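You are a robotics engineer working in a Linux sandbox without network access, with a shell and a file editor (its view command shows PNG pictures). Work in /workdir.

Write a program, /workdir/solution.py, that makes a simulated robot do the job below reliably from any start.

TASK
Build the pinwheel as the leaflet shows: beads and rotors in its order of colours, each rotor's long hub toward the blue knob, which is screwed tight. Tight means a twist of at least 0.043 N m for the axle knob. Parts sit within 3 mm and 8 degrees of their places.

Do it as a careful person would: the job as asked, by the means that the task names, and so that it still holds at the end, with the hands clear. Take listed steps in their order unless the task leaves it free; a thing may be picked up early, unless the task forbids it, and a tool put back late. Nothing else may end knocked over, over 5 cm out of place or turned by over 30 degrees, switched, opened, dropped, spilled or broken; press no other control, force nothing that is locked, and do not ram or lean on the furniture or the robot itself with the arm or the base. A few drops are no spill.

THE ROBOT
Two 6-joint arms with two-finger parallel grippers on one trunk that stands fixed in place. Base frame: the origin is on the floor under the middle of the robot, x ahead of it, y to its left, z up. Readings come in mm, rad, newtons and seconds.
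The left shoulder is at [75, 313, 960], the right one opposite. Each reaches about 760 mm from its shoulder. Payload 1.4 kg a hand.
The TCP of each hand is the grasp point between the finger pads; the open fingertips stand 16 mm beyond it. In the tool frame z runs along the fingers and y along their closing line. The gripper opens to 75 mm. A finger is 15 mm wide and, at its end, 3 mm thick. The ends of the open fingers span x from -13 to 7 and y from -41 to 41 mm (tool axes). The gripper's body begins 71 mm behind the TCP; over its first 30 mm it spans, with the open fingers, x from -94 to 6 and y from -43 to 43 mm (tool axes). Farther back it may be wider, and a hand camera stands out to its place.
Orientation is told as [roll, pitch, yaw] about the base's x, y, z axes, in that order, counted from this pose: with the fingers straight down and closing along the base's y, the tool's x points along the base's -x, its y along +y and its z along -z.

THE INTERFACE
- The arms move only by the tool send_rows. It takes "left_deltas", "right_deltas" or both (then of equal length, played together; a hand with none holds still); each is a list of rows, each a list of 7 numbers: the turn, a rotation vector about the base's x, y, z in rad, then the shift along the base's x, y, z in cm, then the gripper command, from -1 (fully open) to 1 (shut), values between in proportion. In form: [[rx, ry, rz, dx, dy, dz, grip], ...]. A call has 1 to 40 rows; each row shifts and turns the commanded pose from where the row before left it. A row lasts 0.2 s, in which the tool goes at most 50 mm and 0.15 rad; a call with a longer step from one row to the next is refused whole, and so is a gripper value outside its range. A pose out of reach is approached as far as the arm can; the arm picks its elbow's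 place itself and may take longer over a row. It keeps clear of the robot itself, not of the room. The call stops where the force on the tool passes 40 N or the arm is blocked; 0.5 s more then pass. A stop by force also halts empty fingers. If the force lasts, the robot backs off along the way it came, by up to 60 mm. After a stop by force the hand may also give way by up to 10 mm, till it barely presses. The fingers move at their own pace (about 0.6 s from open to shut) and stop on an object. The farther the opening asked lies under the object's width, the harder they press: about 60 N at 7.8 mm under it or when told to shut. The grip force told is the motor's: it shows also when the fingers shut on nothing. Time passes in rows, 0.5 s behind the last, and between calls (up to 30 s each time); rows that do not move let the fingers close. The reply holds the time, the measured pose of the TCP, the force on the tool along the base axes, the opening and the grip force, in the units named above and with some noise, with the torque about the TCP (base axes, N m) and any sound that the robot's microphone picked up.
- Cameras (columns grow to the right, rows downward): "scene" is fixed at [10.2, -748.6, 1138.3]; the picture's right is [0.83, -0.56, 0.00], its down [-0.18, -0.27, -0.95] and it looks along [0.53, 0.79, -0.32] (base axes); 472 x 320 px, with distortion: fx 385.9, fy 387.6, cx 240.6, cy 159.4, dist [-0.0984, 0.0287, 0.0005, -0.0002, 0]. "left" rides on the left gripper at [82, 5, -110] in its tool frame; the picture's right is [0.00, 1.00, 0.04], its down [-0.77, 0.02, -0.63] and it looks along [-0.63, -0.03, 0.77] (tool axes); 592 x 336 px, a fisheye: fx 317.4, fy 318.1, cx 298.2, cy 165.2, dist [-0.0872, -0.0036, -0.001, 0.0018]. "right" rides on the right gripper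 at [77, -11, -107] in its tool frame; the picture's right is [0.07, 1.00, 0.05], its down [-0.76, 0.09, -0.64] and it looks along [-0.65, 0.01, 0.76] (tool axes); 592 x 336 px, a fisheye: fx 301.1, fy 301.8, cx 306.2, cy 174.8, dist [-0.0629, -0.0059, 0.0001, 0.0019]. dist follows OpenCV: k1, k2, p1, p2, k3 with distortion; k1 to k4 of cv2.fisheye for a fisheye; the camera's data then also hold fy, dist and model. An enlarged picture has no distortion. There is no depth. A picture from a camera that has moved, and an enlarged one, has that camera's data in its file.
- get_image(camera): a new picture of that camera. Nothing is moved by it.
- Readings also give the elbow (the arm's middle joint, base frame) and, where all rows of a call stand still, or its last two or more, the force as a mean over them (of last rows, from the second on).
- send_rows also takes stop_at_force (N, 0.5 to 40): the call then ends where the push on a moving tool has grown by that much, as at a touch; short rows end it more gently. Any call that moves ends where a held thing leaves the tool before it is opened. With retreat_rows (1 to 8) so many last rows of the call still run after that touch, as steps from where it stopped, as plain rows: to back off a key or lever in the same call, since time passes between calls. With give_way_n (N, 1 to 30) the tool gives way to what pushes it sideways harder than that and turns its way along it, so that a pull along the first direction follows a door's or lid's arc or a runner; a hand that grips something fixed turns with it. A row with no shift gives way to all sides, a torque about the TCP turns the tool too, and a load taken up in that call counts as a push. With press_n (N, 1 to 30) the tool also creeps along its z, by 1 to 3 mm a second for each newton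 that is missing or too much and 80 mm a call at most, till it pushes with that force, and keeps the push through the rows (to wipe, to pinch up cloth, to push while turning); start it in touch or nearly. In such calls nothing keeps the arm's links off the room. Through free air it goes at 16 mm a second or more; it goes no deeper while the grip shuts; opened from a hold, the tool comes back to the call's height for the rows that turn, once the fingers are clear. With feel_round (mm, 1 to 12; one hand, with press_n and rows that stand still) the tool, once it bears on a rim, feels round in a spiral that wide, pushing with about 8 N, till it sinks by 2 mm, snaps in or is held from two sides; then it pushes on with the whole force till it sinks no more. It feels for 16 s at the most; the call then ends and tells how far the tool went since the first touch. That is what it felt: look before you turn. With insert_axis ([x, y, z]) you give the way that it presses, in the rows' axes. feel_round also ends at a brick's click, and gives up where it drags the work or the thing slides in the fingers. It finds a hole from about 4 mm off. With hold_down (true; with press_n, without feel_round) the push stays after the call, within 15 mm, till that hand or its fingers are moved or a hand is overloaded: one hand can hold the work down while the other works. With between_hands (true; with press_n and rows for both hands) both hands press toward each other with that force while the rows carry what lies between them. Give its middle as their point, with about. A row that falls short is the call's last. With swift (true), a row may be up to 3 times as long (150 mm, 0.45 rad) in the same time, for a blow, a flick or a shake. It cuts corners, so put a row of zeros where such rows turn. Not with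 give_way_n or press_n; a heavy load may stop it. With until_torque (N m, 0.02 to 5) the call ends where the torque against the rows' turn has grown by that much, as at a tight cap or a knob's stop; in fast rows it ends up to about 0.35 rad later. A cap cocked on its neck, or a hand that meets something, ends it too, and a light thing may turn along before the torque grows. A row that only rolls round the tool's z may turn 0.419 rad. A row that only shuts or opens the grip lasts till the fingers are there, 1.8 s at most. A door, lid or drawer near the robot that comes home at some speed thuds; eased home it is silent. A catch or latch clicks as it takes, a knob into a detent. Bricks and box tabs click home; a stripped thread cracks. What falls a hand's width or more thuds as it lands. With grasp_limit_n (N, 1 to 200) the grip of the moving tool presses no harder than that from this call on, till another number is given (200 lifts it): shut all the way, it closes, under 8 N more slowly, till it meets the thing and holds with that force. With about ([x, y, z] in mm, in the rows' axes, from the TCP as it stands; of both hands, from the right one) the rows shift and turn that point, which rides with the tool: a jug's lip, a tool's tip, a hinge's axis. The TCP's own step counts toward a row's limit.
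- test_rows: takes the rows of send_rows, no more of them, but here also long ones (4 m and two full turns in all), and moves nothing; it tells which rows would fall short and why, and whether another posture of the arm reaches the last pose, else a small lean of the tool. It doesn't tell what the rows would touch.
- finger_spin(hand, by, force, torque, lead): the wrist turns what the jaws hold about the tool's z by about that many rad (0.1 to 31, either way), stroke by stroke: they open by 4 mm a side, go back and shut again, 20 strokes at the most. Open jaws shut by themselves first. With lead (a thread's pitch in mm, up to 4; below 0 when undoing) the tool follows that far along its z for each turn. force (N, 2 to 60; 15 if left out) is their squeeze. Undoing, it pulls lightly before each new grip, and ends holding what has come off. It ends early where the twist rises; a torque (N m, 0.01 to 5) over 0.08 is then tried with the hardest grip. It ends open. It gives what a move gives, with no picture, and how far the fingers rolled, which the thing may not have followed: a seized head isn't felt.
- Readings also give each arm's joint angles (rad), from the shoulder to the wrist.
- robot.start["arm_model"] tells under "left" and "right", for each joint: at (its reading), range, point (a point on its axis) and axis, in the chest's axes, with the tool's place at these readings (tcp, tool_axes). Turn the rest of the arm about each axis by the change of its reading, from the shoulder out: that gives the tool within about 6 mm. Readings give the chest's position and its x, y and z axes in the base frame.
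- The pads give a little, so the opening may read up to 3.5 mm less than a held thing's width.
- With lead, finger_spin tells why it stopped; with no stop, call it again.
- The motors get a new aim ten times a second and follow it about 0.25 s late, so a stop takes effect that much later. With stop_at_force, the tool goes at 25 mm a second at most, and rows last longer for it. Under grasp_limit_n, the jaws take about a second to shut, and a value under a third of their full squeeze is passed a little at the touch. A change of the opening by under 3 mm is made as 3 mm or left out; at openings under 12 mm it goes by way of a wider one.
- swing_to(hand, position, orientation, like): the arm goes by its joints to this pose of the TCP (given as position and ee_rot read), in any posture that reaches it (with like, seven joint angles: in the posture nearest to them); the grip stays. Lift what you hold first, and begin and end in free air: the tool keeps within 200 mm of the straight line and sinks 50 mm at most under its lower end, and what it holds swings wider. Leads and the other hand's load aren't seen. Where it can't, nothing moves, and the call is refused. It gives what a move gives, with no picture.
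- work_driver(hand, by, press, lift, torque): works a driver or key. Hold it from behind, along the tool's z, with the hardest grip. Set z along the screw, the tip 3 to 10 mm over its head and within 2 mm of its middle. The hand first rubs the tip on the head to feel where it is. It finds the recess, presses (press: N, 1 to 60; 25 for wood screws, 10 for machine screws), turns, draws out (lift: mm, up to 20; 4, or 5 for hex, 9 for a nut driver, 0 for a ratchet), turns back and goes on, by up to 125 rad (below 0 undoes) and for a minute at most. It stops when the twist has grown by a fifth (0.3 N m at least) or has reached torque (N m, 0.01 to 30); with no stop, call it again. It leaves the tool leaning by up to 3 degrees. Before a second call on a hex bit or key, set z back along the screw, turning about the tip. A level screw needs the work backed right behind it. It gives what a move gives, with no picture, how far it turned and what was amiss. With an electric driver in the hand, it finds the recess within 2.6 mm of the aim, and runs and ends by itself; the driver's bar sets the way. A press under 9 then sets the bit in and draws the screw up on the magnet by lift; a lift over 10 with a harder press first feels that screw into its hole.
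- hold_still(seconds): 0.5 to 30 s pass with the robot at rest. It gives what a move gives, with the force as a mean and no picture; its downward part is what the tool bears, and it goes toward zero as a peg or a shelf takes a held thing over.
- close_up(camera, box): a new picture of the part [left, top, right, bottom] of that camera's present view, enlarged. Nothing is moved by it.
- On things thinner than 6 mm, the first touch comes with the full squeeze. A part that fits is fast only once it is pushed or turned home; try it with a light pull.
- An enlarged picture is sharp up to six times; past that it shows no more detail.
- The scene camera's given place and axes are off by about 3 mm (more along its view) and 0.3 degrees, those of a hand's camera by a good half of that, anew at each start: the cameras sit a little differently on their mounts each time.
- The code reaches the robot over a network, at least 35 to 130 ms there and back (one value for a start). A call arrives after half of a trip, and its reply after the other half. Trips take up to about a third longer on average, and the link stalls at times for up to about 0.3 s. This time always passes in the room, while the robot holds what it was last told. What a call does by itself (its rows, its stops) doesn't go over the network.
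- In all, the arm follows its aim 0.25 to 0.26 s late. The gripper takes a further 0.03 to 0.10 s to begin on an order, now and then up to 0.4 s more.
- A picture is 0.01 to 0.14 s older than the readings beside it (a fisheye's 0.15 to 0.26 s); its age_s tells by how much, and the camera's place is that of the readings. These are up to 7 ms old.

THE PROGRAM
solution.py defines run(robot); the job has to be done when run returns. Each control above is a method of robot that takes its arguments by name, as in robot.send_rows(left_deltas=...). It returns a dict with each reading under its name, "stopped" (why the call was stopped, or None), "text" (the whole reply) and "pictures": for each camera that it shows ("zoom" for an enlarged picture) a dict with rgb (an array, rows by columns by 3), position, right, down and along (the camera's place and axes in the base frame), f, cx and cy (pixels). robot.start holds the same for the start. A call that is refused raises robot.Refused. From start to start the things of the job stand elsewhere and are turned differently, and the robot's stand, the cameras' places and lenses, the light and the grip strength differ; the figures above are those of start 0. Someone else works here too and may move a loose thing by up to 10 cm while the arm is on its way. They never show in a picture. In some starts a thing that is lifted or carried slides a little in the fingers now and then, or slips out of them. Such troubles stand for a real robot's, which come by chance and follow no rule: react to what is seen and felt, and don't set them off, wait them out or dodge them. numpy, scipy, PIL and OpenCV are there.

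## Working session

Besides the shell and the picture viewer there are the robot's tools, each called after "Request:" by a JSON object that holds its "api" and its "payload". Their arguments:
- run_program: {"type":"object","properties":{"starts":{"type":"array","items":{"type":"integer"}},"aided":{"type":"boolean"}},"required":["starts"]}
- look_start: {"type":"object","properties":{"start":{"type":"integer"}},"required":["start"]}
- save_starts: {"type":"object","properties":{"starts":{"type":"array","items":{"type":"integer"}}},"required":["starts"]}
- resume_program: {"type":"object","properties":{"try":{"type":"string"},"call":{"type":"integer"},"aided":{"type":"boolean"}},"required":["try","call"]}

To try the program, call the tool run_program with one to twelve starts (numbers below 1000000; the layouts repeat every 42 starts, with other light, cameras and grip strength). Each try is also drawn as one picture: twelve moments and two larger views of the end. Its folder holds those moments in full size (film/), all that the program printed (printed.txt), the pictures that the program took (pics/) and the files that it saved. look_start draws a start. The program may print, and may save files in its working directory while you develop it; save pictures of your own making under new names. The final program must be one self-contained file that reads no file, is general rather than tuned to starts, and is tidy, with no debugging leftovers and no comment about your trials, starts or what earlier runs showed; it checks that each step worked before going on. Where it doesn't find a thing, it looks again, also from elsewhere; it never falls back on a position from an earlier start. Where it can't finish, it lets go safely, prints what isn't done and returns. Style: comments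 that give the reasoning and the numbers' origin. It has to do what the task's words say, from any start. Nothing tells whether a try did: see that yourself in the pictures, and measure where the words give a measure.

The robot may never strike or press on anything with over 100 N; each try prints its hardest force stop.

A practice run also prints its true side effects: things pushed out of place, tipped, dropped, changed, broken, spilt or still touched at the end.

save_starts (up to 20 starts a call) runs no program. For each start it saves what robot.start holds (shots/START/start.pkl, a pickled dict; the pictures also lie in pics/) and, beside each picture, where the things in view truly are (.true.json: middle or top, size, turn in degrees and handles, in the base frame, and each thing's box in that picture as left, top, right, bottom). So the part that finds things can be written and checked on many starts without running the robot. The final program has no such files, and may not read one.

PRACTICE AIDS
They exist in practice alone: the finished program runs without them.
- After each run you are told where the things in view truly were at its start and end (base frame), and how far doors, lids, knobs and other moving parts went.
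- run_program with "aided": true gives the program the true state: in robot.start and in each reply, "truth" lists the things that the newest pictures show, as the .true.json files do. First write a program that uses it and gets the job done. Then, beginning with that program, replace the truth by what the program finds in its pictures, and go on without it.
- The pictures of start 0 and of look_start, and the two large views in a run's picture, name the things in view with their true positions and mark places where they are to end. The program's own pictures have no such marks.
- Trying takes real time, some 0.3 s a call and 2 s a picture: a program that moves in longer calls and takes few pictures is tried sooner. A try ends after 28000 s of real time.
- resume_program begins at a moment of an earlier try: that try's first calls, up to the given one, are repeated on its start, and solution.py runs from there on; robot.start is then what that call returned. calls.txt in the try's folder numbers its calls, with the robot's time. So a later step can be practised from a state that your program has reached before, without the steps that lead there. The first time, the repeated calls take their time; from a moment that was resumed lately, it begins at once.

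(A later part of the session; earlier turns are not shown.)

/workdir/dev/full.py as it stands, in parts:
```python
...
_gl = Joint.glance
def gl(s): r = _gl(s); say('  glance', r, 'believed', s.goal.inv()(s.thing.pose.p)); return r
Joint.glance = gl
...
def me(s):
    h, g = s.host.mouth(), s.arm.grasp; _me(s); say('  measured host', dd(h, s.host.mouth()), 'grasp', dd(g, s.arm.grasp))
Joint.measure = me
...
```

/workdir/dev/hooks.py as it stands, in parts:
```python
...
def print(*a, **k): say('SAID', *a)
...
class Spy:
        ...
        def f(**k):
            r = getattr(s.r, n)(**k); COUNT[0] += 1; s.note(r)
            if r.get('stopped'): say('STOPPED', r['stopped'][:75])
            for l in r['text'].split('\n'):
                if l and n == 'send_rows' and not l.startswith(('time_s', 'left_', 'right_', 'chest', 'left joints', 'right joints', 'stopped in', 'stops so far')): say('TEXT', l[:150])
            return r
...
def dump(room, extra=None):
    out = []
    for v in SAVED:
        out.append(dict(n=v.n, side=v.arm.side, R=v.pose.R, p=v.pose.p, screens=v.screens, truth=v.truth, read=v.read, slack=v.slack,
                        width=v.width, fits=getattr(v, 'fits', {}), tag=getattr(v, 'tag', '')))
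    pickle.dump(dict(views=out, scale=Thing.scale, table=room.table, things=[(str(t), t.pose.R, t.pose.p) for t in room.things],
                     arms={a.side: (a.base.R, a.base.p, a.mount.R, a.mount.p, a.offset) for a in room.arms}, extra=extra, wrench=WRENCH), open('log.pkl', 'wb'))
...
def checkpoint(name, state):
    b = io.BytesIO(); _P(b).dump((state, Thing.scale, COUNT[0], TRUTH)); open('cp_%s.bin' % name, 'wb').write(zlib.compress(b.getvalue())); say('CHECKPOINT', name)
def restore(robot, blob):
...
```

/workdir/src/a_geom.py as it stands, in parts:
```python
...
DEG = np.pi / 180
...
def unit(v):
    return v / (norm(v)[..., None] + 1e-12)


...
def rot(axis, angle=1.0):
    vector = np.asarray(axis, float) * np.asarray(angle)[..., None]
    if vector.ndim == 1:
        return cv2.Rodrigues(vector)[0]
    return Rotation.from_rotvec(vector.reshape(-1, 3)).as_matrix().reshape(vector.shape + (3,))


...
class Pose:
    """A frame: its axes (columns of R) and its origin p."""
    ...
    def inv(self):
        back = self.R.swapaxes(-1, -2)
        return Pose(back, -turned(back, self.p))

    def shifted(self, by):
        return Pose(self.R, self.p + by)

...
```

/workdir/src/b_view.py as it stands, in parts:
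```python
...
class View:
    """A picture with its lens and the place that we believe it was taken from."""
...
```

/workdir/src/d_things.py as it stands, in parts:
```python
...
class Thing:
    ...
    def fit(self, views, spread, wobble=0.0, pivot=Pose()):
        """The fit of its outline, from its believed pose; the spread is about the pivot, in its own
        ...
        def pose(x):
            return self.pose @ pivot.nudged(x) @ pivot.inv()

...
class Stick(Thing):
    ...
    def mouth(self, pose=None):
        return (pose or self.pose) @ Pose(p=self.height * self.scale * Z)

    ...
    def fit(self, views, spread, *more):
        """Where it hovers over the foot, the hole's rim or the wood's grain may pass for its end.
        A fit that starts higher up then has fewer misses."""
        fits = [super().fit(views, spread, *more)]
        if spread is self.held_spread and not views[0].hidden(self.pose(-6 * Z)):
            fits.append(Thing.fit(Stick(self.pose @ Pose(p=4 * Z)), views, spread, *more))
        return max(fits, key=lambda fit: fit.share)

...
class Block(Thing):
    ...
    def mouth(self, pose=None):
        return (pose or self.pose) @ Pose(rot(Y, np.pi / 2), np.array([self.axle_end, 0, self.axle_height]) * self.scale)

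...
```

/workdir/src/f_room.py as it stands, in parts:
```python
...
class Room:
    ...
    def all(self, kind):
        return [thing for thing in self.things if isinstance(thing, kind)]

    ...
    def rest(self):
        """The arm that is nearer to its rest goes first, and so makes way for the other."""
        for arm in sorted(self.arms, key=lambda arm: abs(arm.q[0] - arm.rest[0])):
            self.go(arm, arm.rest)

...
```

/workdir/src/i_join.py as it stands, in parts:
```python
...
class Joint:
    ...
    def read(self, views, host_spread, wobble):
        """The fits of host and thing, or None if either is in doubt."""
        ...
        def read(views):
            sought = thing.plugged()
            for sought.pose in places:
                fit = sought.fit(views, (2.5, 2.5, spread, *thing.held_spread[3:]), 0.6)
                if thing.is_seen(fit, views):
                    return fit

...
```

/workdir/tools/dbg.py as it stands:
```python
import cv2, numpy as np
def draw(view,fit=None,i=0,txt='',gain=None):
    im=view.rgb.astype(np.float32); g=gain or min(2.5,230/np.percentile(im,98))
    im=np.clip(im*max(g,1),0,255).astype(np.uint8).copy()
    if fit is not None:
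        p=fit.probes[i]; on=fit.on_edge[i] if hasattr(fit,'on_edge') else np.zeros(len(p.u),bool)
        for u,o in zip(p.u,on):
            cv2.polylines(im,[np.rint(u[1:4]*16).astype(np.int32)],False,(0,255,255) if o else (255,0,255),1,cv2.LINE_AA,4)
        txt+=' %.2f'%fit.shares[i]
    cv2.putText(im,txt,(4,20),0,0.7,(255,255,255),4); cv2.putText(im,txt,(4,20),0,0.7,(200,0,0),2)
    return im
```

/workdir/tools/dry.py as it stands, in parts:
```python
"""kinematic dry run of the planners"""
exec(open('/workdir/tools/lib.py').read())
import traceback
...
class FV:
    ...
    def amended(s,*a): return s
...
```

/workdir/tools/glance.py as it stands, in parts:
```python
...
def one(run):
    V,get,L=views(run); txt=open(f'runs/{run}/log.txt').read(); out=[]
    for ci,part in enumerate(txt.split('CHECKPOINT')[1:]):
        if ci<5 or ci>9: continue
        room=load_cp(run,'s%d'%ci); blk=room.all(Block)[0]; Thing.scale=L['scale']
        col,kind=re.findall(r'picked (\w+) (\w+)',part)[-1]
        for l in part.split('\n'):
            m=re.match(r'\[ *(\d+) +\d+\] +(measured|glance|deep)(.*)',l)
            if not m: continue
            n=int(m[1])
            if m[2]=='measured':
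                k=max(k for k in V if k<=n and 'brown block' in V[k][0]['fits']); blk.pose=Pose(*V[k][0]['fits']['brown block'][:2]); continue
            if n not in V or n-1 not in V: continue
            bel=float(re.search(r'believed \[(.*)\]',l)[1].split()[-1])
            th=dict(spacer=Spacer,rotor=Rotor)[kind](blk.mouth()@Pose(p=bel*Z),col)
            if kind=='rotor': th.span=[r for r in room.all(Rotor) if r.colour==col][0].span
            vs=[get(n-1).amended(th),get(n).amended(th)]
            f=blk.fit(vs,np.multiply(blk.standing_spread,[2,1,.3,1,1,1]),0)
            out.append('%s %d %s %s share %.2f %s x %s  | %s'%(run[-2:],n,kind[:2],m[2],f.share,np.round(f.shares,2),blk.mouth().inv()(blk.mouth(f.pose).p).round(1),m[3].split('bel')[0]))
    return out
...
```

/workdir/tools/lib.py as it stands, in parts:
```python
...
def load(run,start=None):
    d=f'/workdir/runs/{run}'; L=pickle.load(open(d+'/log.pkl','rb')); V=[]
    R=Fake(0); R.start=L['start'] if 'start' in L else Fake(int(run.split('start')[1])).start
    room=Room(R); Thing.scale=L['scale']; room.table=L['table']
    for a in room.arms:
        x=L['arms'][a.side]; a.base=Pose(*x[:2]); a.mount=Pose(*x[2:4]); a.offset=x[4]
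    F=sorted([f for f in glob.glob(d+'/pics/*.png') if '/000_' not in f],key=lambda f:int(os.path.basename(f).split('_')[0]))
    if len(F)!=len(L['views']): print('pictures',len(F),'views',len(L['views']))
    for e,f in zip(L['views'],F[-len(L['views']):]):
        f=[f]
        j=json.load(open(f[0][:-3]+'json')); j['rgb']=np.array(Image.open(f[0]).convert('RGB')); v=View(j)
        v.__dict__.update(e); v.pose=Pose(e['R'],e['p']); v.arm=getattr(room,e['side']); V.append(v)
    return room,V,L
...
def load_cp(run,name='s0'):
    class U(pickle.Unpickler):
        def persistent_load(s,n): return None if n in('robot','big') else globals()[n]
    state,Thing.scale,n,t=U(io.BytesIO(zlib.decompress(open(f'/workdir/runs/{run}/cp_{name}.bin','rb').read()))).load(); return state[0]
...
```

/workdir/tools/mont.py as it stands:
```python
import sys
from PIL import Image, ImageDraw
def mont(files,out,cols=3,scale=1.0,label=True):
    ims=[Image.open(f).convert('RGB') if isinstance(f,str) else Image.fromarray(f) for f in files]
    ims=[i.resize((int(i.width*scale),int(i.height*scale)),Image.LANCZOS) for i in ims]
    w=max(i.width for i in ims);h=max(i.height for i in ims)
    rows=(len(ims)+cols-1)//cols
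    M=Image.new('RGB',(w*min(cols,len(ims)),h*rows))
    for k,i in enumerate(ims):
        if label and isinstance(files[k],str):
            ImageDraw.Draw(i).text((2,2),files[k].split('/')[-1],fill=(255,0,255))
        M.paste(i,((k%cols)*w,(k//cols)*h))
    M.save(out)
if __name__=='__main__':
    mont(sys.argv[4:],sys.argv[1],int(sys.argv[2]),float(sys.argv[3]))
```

View /tmp/m.jpg

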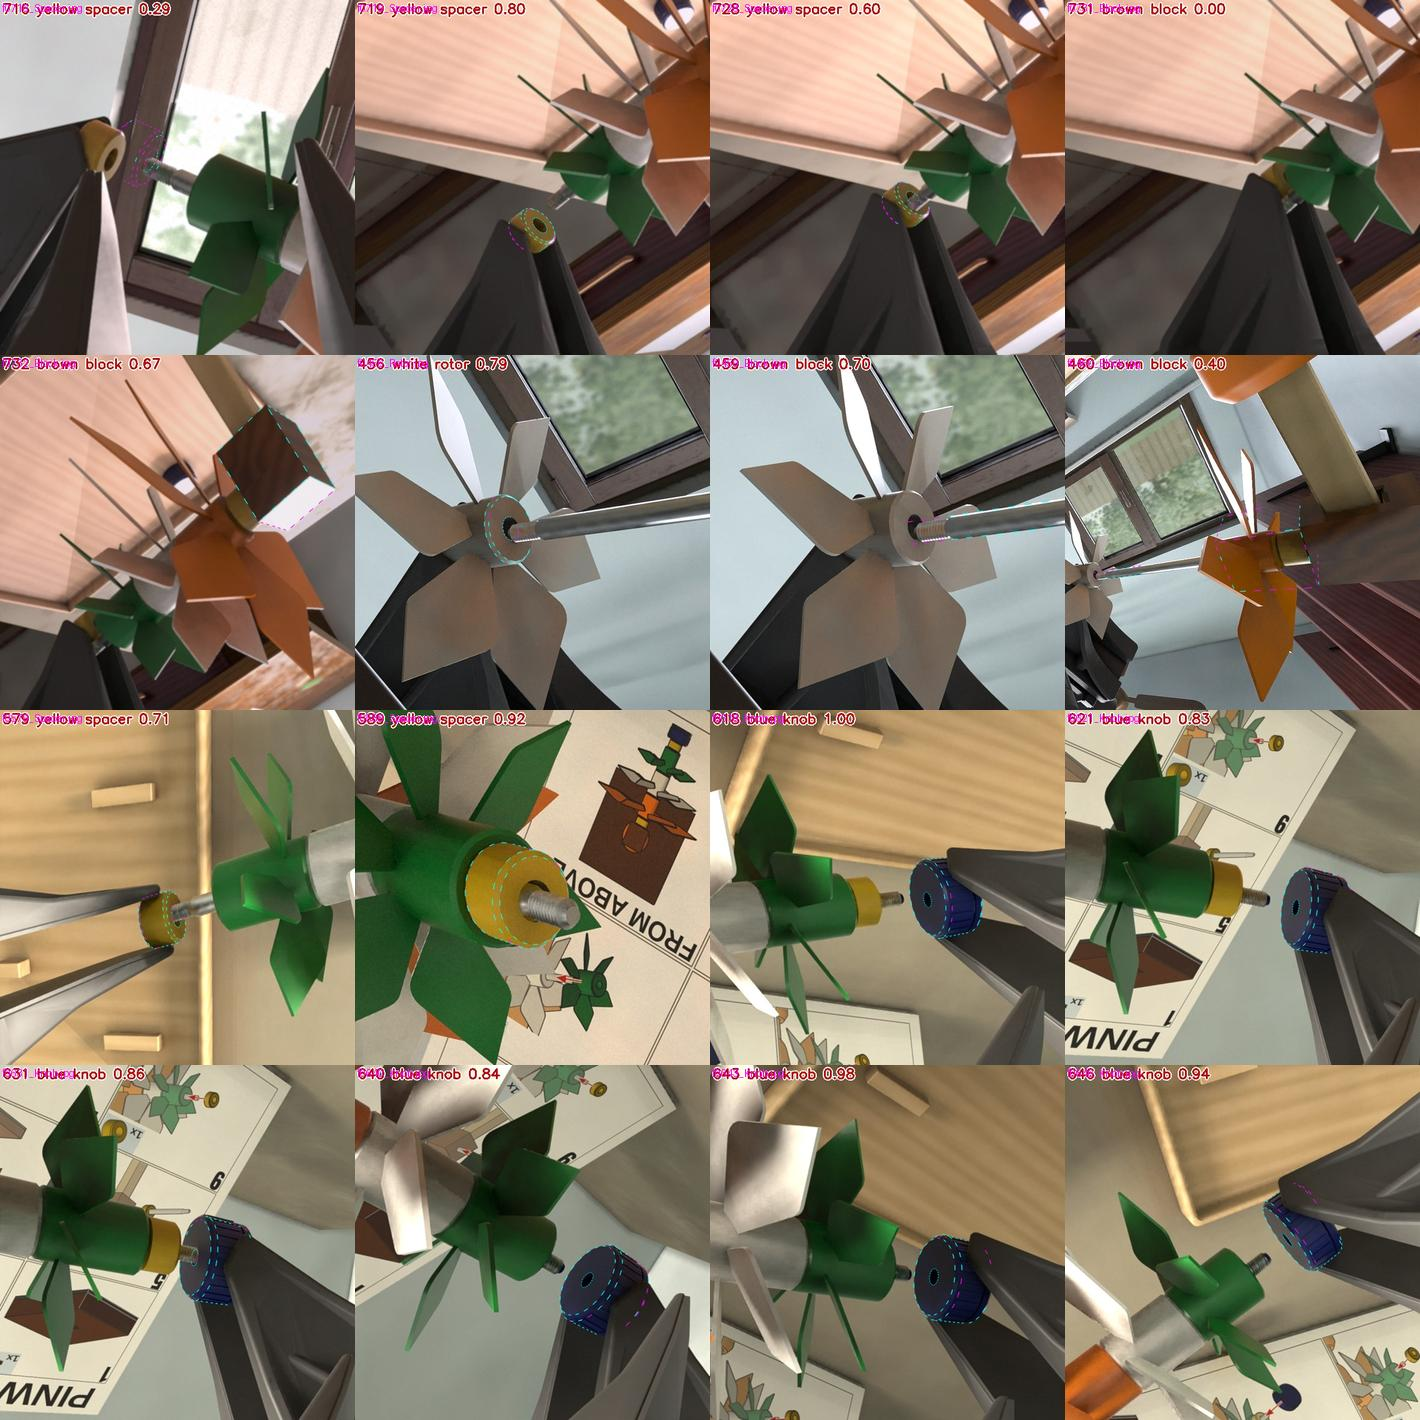

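```bash
cd /workdir/runs && for d in 05[1-8]_start*; do x=$(grep "drawn" $d/log.txt | awk '{printf "%s,",$NF}'); echo -n "${d#*start}:$x "; done; echo; grep -H "slipped\|thud" 05[1-8]_start*/log.txt | cut -c1-110 | awk -F'[:/]' '{k=$1; n[k]++; if(n[k]<=3) print}' | head -40; cat 05[3-8]_start*/log.txt | grep " deep " | sed 's/.*deep//; s/believed//' | tr -d '[]' > /tmp/g.txt; python -c "
import numpy as np
a=np.array([[float(x) for x in l.split()] for l in open('/tmp/g.txt')]); np.set_printoptions(precision=1,suppress=True)
d=a[:,2]-a[:,5]; l=np.hypot(a[:,0],a[:,1]); print(len(a),np.percentile(d,[1,5,25,50,75,95,99]),np.percentile(l,[50,90,95,99])); print(a[(a[:,2]>-15)|(d<-4)|(l>5)])"
```

```text
102:0.0,-3.0,0.0,0.0,0.0,0.0,0.0,0.0,0.0,0.0,0.0,0.0,0.5,0.0,-1.0,-0.5,0.5,-0.5,0.0,-3.5,3.0,-3.0,3.5,0.0,0.0,0.0,-2.0,2.0,0.0,0.0,0.0,0.0,0.0,0.0,0.0,0.0,0.0,0.0,0.0,0.0,0.0,0.0,0.0,0.0,0.0,0.0,0.0,0.0,0.0,-2.5,3.0,0.5,0.0,0.0,0.0,0.0,0.0,0.0,0.5,0.0,0.0,0.0,0.0,-4.5,3.5, 46:9.5, 48:0.0,6.0, 50:8.0, 51:0.0,0.0,9.5, 55:8.5, 56:8.0, 57:0.5,0.0,-0.5,0.5,0.0,0.0,0.5,0.0,0.5,0.0,0.0,0.5,0.0,-3.0,2.5,-2.0,9.5, 58: 59:8.5, 61: 84:6.5, 57:5.5,1.5,0.0,3.5,0.0,0.0,6.5,0.5,-2.5,-2.5,-4.5,-4.5,4.0,5.5,0.0,0.0, 102:10.5, 51:8.0, 57:8.5, 58:12.0, 61:11.5, 85:11.5, 86:9.5, 87:10.0, 89:10.0, 91:0.5,1.0,0.0, 94:10.5, 95:9.0, 91: 126:9.5, 128:9.5, 130:8.5, 132:9.5, 133:0.0,12.0, 134:2.0,8.5, 136:10.0, 138:11.0, 139: 140:11.0, 141:13.0, 143:10.5, 168: 169:10.5, 170:8.0, 171:11.0, 172:8.5, 173:10.5, 175: 179:10.0, 181: 185:8.5, 186:9.5, 187:11.0, 168:7.5, 175:11.0, 181:13.0, 211:12.0, 214:8.5, 215:11.0, 217:8.0, 218:9.0, 220:10.5, 222:13.0, 224:11.5, 228:9.5, 210:9.0, 212:10.5, 213:9.5, 216:8.0, 219: 221:10.0, 223:4.5,7.0, 225:10.0, 226:7.5, 227:9.5, 229:11.0, 259:9.5, 
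051_start102/log.txt:[1128 2088] TEXT heard: thud
051_start102/log.txt:[1131 2096] TEXT heard: thud
051_start102/log.txt:[2465 4419] TEXT heard: thud
053_start91/log.txt:[830 1802] TEXT heard: thud, thud, thud
054_start91/log.txt:[835 1804] TEXT heard: thud
058_start219/log.txt:[735 1575] TEXT heard: thud
058_start223/log.txt:[638 1377] TEXT heard: thud
058_start225/log.txt:[464  972] TEXT heard: thud
058_start259/log.txt:[150  350] SAID the wooden stick slipped out of the fingers; starting that step afresh
522 [-1.9 -1.  -0.1  0.   0.3  7.8  8.9] [1.2 2.7 3.1 5.5]
[[ -1.4  -0.9 -10.8  -0.3   0.1 -17.5]
 [  0.3   0.3  -9.2  -0.6   0.3 -17. ]
 [ -2.5   0.2 -10.5   0.2   0.1 -17. ]
 [ -0.   -2.7 -10.9   1.   -0.7 -18.2]
 [ -2.1   0.4  -9.8  -0.4  -2.1 -18. ]
 [ -0.9   1.6 -10.4  -0.2  -1.2 -18.2]
 [ -0.6   1.  -10.1   0.8   0.2 -19.4]
 [ -1.    2.  -10.    0.7  -0.6 -18.4]
 [ -1.6   0.3  -9.7   0.1  -1.4 -17.3]
 [ -2.8  -0.5 -10.9   0.2  -0.  -17.5]
 [ -1.6  -4.8 -17.6   0.2  -1.4 -17.5]
 [ -1.5  -0.3 -10.8   1.2   0.6 -18.3]
 [  0.2  -0.9  -8.6   1.9   1.3 -10. ]
 [ -0.6   0.2  -8.    2.1   1.  -10.2]
 [ -2.2  -1.6  -8.2  -1.4   0.1 -16.2]
 [ -0.1   5.1 -15.2  -0.2   0.3 -16.8]
 [ -0.7  -3.3 -10.9   0.    0.7 -17.2]
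 [ -1.6  -1.1 -10.1   0.8  -0.7 -18.8]
 [ -1.5  -0.8 -10.2   1.3  -0.8 -19.7]
 [  2.7   1.   -9.1   0.9   1.2 -16.4]
 [ -0.5   0.2 -10.6   0.8   0.7 -16.5]
 [ -0.3   0.4  -9.6  -0.8   0.2 -17.5]
 [ -0.2   0.2 -10.5   0.2   0.8 -17.6]
 [  0.7   0.4 -10.7   0.8   1.9 -17. ]
 [  1.3  -0.6 -13.4   0.1   0.4 -17.8]
 [ -2.1   0.5 -10.5  -1.2  -0.5 -17.5]
 [ -0.2   0.6 -11.7   0.   -1.1 -17.6]
 [  1.4   0.3 -10.2   0.3   0.4 -17.3]
 [ -2.7  -0.5 -10.4  -2.   -1.1 -17.9]
 [ -2.2   5.   -9.2  -1.5  -0.6 -17.7]
 [ -1.8   3.8  -8.9  -1.3  -0.4 -17. ]
 [ -0.1   0.7 -10.1   0.4  -1.9 -17.9]
 [ -2.7   0.4  -9.1  -0.3  -0.9 -17.6]
 [ -0.3   1.1 -10.8   0.5  -0.7 -18.9]
 [  1.8  -0.3 -10.6   0.7  -1.4 -17.8]
 [  0.    0.7 -10.1  -0.4  -1.8 -16.8]
 [  8.1   2.5 -15.8   1.1   0.5 -15.8]
 [  7.4   1.3 -17.    0.4  -0.6 -16.9]
 [  1.2  -0.6 -10.5   1.9  -0.8 -15.1]
 [ -1.4  -0.4 -10.5   1.2  -0.3 -18.6]
 [ -0.3  -1.3 -13.6   0.4  -0.4 -17.7]
 [  1.2  -0.6  -9.8   1.1   0.6 -17. ]
 [  1.3  -1.3 -10.9  -0.6   0.8 -17.7]
 [ -1.4   0.5 -10.4   0.2   1.3 -17.6]
 [ -1.7  -0.  -10.1  -0.6  -0.6 -17.2]
 [ -0.5  -0.3  -9.4  -0.5  -2.1 -17.3]
 [ -2.    0.3 -10.4  -0.8  -0.4 -17. ]
 [ -1.2  -0.9 -10.    0.3   0.2 -17.7]
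 [ -1.9   0.4 -10.1  -0.3   1.3 -17.2]
 [ -2.9   0.2  -7.5   0.5  -1.6 -18.3]
 [  0.2  -0.8  -9.8   0.2  -0.8 -17.8]
 [ -1.6   0.3 -10.2   1.4  -0.2 -19.2]
 [ -1.4   2.2 -11.2   0.6   0.2 -18.5]
 [ -2.    0.7  -9.5  -0.6  -0.8 -17.9]
 [ -1.1   0.8  -9.6  -0.5   0.1 -18.1]
 [ -1.3   0.5  -9.9   0.4  -0.3 -18.1]
 [ -1.   -1.3  -6.1   0.1  -2.6 -16.3]
 [ -1.1  -0.3 -10.7  -0.1   0.8 -18.1]
 [ -0.6   6.4  -9.2   1.    1.4 -18.1]
 [ -0.2   0.5 -10.9   0.8   0.7 -17.3]
 [ -5.9  -1.8 -14.    0.6  -0.3 -18.1]
 [  6.4   2.7 -15.7   1.2   1.1 -15.6]
 [ -0.7   0.1  -9.2  -0.9   0.2 -17.2]
 [  0.4   1.1  -9.7   2.5  -1.3 -17.5]
 [ -1.2  -2.6 -27.9  -1.    0.8 -17.1]
 [ -2.6   2.6  -9.6  -0.4   0.4 -17.7]
 [ -0.2  -1.3 -10.8  -0.6  -0.9 -18.7]
 [  0.6  -1.   -9.8   0.8   1.3 -17. ]
 [ -1.4   1.  -10.2  -0.4   1.  -17.3]
 [  1.6  -5.2 -19.7   1.6  -1.5 -19. ]]
```

```bash
cd /workdir && cat > /tmp/deep.py <<'EOF'
exec(open('/workdir/tools/lib.py').read())
def deeps(pattern,part=0,parts=1):
  for d in sorted(glob.glob(f'/workdir/runs/{pattern}'))[part::parts]:
    run=os.path.basename(d); L=pickle.load(open(d+'/log.pkl','rb')); lines=[l for l in open(d+'/log.txt') if l.startswith('[')]
    F=sorted([f for f in glob.glob(d+'/pics/*.png') if '/000_' not in f],key=lambda f:int(os.path.basename(f).split('_')[0])); E=list(zip(L['views'],F))
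    def view(e,f):
        j=json.load(open(f[:-3]+'json')); j['rgb']=np.array(Image.open(f).convert('RGB')); v=View(j); v.pose=Pose(e['R'],e['p']); v.screens=e['screens']; v.fits=e['fits']; v.n=e['n']; return v
    s=0
    for l in lines:
        n=int(l[1:].split()[0])
        if 'CHECKPOINT' in l:
            s=int(l.split()[-1][1:]); room=load_cp(run,'s%d'%s) if s>=5 else None
        if s<5: continue
        if 'measured' in l: M=[e for e,f in E if e['n']<=n][-2]['fits']
        if ' deep ' in l:
            a=np.array(l.split('deep')[1].replace('believed','').replace('[',' ').replace(']',' ').split(),float)
            blk=room.all(Block)[0]; blk.pose=Pose(*M['brown block'][:2])
            if run<'058': tip=blk.pose(np.array([115.5,0,18.6])*Thing.scale); blk.pose=blk.pose@Pose(rot(Y,-0.45*DEG)); blk.pose=blk.pose.shifted(tip-blk.mouth().p)
            name=[k for k in M if k!='brown block'][0]; t=[t for t in room.things if str(t)==name and t not in room.built][0]; t.pose=blk.mouth()@Pose(p=a[5]*Z)
            yield run,n,s,room,blk,t,a,[view(e,f) for e,f in E if n-2<e['n']<=n]
EOF
cat > /tmp/d1.py <<'EOF'
exec(open('/tmp/deep.py').read())
out=[]
for run,n,s,room,blk,t,a,V in deeps('05[5678]_start*',int(sys.argv[1]),2):
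    V=[v.amended(t) for v in V]; rest=blk.pose; sway=np.multiply(blk.standing_spread,[2,1,0.3,1,1,1]); R=[]
    foot=room.built[0]; ax=blk.mouth().z; edge=Pose(p=foot.pose.p-30*Z-53*unit(ax*[1,1,0]))
    def rec(f): R.append([*blk.mouth(f.pose).inv()(t.pose.p),f.share,f.score,f.count,*f.shares])
    rec(blk.fit(V,sway,0.3))
    for push in 0,8,16:
        blk.pose=rest.shifted(-push*ax); rec(blk.fit(V,(2.5,2,1.0,0.01,0.03,0.02),0.3))
    out.append((run,n,s,a,np.array(R)))
pickle.dump(out,open(f'/tmp/d1_{sys.argv[1]}.pkl','wb'))
EOF
(python /tmp/d1.py 0 > /tmp/t7a.txt 2>&1 & python /tmp/d1.py 1 > /tmp/t7b.txt 2>&1; wait); cat /tmp/t7a.txt /tmp/t7b.txt; cat > /tmp/d2.py <<'EOF'
import pickle,numpy as np
np.set_printoptions(precision=2,suppress=True,linewidth=200)
O=pickle.load(open('/tmp/d1_0.pkl','rb'))+pickle.load(open('/tmp/d1_1.pkl','rb')); print(len(O))
on=[o for o in O if o[3][2]<-13.5]
print('on: share',np.percentile([o[4][0,3] for o in on],[0,1,2,5,25,50]),'count',np.percentile([o[4][0,5] for o in on],[0,1,2,5,25,50]))
for run,n,s,a,R in O:
    b=R[1+R[1:,4].argmax()]
    if (a[2]<-13.5)!=(b[2]<-13.5) or b[3]<0.62 or abs(b[2]-a[2])>2 or (a[2]<-13.5 and (np.hypot(*a[:2])>4.5 or abs(a[2]-a[5])>2.5)): print(run[:3],run[-3:],n,s,a[[0,1,2,5]],'old',R[0,2:4],'new',b)
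EOF
python /tmp/d2.py
```

```text
277
on: share [0.44 0.47 0.52 0.61 0.75 0.84] count [ 9.   17.75 21.5  29.5  56.25 79.  ]
055 126 635 9 [  0.3  -1.1 -17.7 -18.1] old [-18.44   0.93] new [ -0.83  -4.06 -15.54   0.74   0.54  19.     0.57   0.83]
055 133 589 8 [ -0.2   2.5 -19.7 -18.4] old [-19.87   0.63] new [ 5.47 -3.93 -4.72  0.74  0.56 86.    0.79  0.7 ]
055 141 576 9 [ -0.6  -0.2 -17.3 -17. ] old [-17.22   0.52] new [ -3.36   0.09 -16.95   0.6    0.54  75.     0.69   0.56]
056 186 522 7 [  4.5  -0.2 -17.  -18.4] old [-15.93   0.73] new [  2.5   -1.54 -15.89   0.73   0.61  45.     0.     0.73]
056 186 556 8 [ -0.8   0.1 -15.3 -17.6] old [-15.57   0.53] new [  2.33   0.21 -15.6    0.55   0.49  43.     0.33   0.57]
056 186 594 9 [  0.7  -2.5 -15.7 -18.7] old [-16.08   0.89] new [  2.16  -0.23 -16.     0.91   0.72  53.     0.33   0.91]
057 214 493 8 [  2.8  -0.4 -18.3 -18.1] old [-22.01   0.47] new [-1.46  0.13 -1.98  0.64  0.46 46.    0.69  0.61]
057 220 504 7 [ -1.9   0.1 -18.9 -17.6] old [-18.43   0.57] new [  0.57   0.88 -18.41   0.57   0.51  45.     0.     0.57]
057 220 554 8 [  4.4   1.3 -19.2 -19.2] old [-15.87   0.73] new [  0.88   0.51 -15.96   0.78   0.61  63.     0.93   0.73]
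057 220 590 9 [ -0.6   1.1 -17.6 -17.9] old [-18.57   0.6 ] new [-3.44  4.69 -1.24  0.65  0.47 40.    0.89  0.57]
058 210 591 9 [ -0.5   4.9 -16.  -18.1] old [-15.98   0.61] new [  2.22  -1.74 -16.05   0.61   0.5   63.     0.59   0.62]
058 219 630 7 [ -0.9  -0.8 -18.3 -18.3] old [-18.3    0.62] new [ -0.44   1.93 -10.76   0.72   0.59  80.     0.82   0.69]
058 219 669 8 [ -0.8   2.4 -15.7 -19.6] old [-15.78   0.76] new [  4.69  -3.09 -15.69   0.76   0.64  86.     0.77   0.76]
058 219 732 9 [ -5.9  -1.8 -14.  -18.1] old [-13.14   0.67] new [  6.78   1.47 -13.14   0.67   0.66  45.     0.     0.67]
058 229 519 8 [  0.7   1.4 -15.2 -18.3] old [-15.65   0.94] new [ -0.57  -2.79 -15.45   0.94   0.77  81.     0.88   0.96]
055 132 596 6 [ -0.1   5.1 -15.2 -16.8] old [-15.45   0.84] new [  0.31  -4.9  -15.45   0.84   0.72  77.     0.95   0.8 ]
055 132 637 7 [ -1.1  -2.6 -15.6 -18.3] old [-16.36   0.67] new [  0.16   2.8  -16.38   0.67   0.56  70.     0.64   0.68]
055 143 450 7 [ -2.1   0.5 -10.5 -17.5] old [-10.03   0.5 ] new [  0.68  -0.84 -10.06   0.53   0.38  39.     0.33   0.5 ]
056 171 492 5 [  1.2  -0.6 -10.5 -15.1] old [-9.91  0.83] new [ 0.55  2.25  0.39  0.85  0.69 92.    0.7   0.91]
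056 173 481 6 [  0.3   1.3 -15.2 -18.3] old [-15.78   0.84] new [  0.69  -2.43 -15.92   0.85   0.66 100.     0.77   0.89]
056 173 564 8 [ -0.3   1.  -17.6 -17.6] old [-17.52   0.62] new [ -3.57  -2.11 -18.05   0.59   0.45  79.     0.83   0.5 ]
056 179 466 6 [ -0.3  -1.3 -13.6 -17.7] old [-13.33   0.69] new [  0.17  -0.46 -13.26   0.71   0.58  80.     0.62   0.76]
056 179 500 7 [ -0.2  -0.  -21.3 -17.7] old [-20.8    0.56] new [ -3.12   1.43 -20.6    0.67   0.52  15.     0.     0.67]
056 179 537 8 [  0.6   0.3 -19.5 -19. ] old [-19.5    0.47] new [  0.09  -0.47 -19.49   0.48   0.39  63.     0.64   0.43]
056 187 513 7 [ -1.2   1.  -22.5 -19.1] old [-22.86   0.75] new [  0.39   0.09 -22.77   0.73   0.52  67.     0.95   0.63]
057 211 584 9 [ -0.4  -0.5 -18.3 -18.3] old [-18.23   0.44] new [ -0.79  -0.99 -18.23   0.49   0.44  44.     1.     0.39]
057 215 605 9 [  0.4  -4.8 -17.7 -18.1] old [-16.42   0.73] new [  1.35  -1.05 -16.52   0.95   0.73  46.     0.     0.95]
058 216 540 8 [  0.5  -4.9 -19.3 -18.6] old [-19.95   0.76] new [ -0.45   0.49 -19.23   0.84   0.68  75.     0.8    0.85]
058 221 572 9 [ -0.3   0.5 -16.7 -19.5] old [-16.8    0.94] new [  2.64  -1.33 -16.77   0.94   0.79  39.     0.82   0.98]
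058 225 368 5 [  0.6  -0.5 -16.9 -17. ] old [-19.16   0.56] new [ -0.04  -0.64 -19.21   0.6    0.39  78.     0.95   0.49]
058 225 460 7 [ -1.2  -2.6 -27.9 -17.1] old [-27.43   0.48] new [ 1.41  1.42 -2.22  0.68  0.53 76.    0.7   0.66]
058 227 500 8 [ -1.4   1.  -10.2 -17.3] old [-10.08   0.53] new [  1.37   0.37 -10.07   0.53   0.44  35.     0.     0.53]
058 259 583 7 [  1.6  -5.2 -19.7 -19. ] old [-19.47   0.89] new [  1.08  -4.49 -18.35   0.95   0.79  89.     1.     0.93]
058 259 620 8 [ -1.    2.3 -19.5 -18. ] old [-19.02   0.54] new [  1.11  -2.9  -18.98   0.58   0.48  56.     0.9    0.5 ]
```

```bash
cd /workdir/runs && python ../tools/mont.py /tmp/m.jpg 4 0.6 055_start133/f058[89]_Block.jpg 057_start214/f049[23]_Block.jpg 057_start220/f05{89,90}_Block.jpg 058_start219/f06{29,30}_Block.jpg 056_start179/f053[67]_Block.jpg 057_start211/f058[34]_Block.jpg
```

```text
(no output)
```

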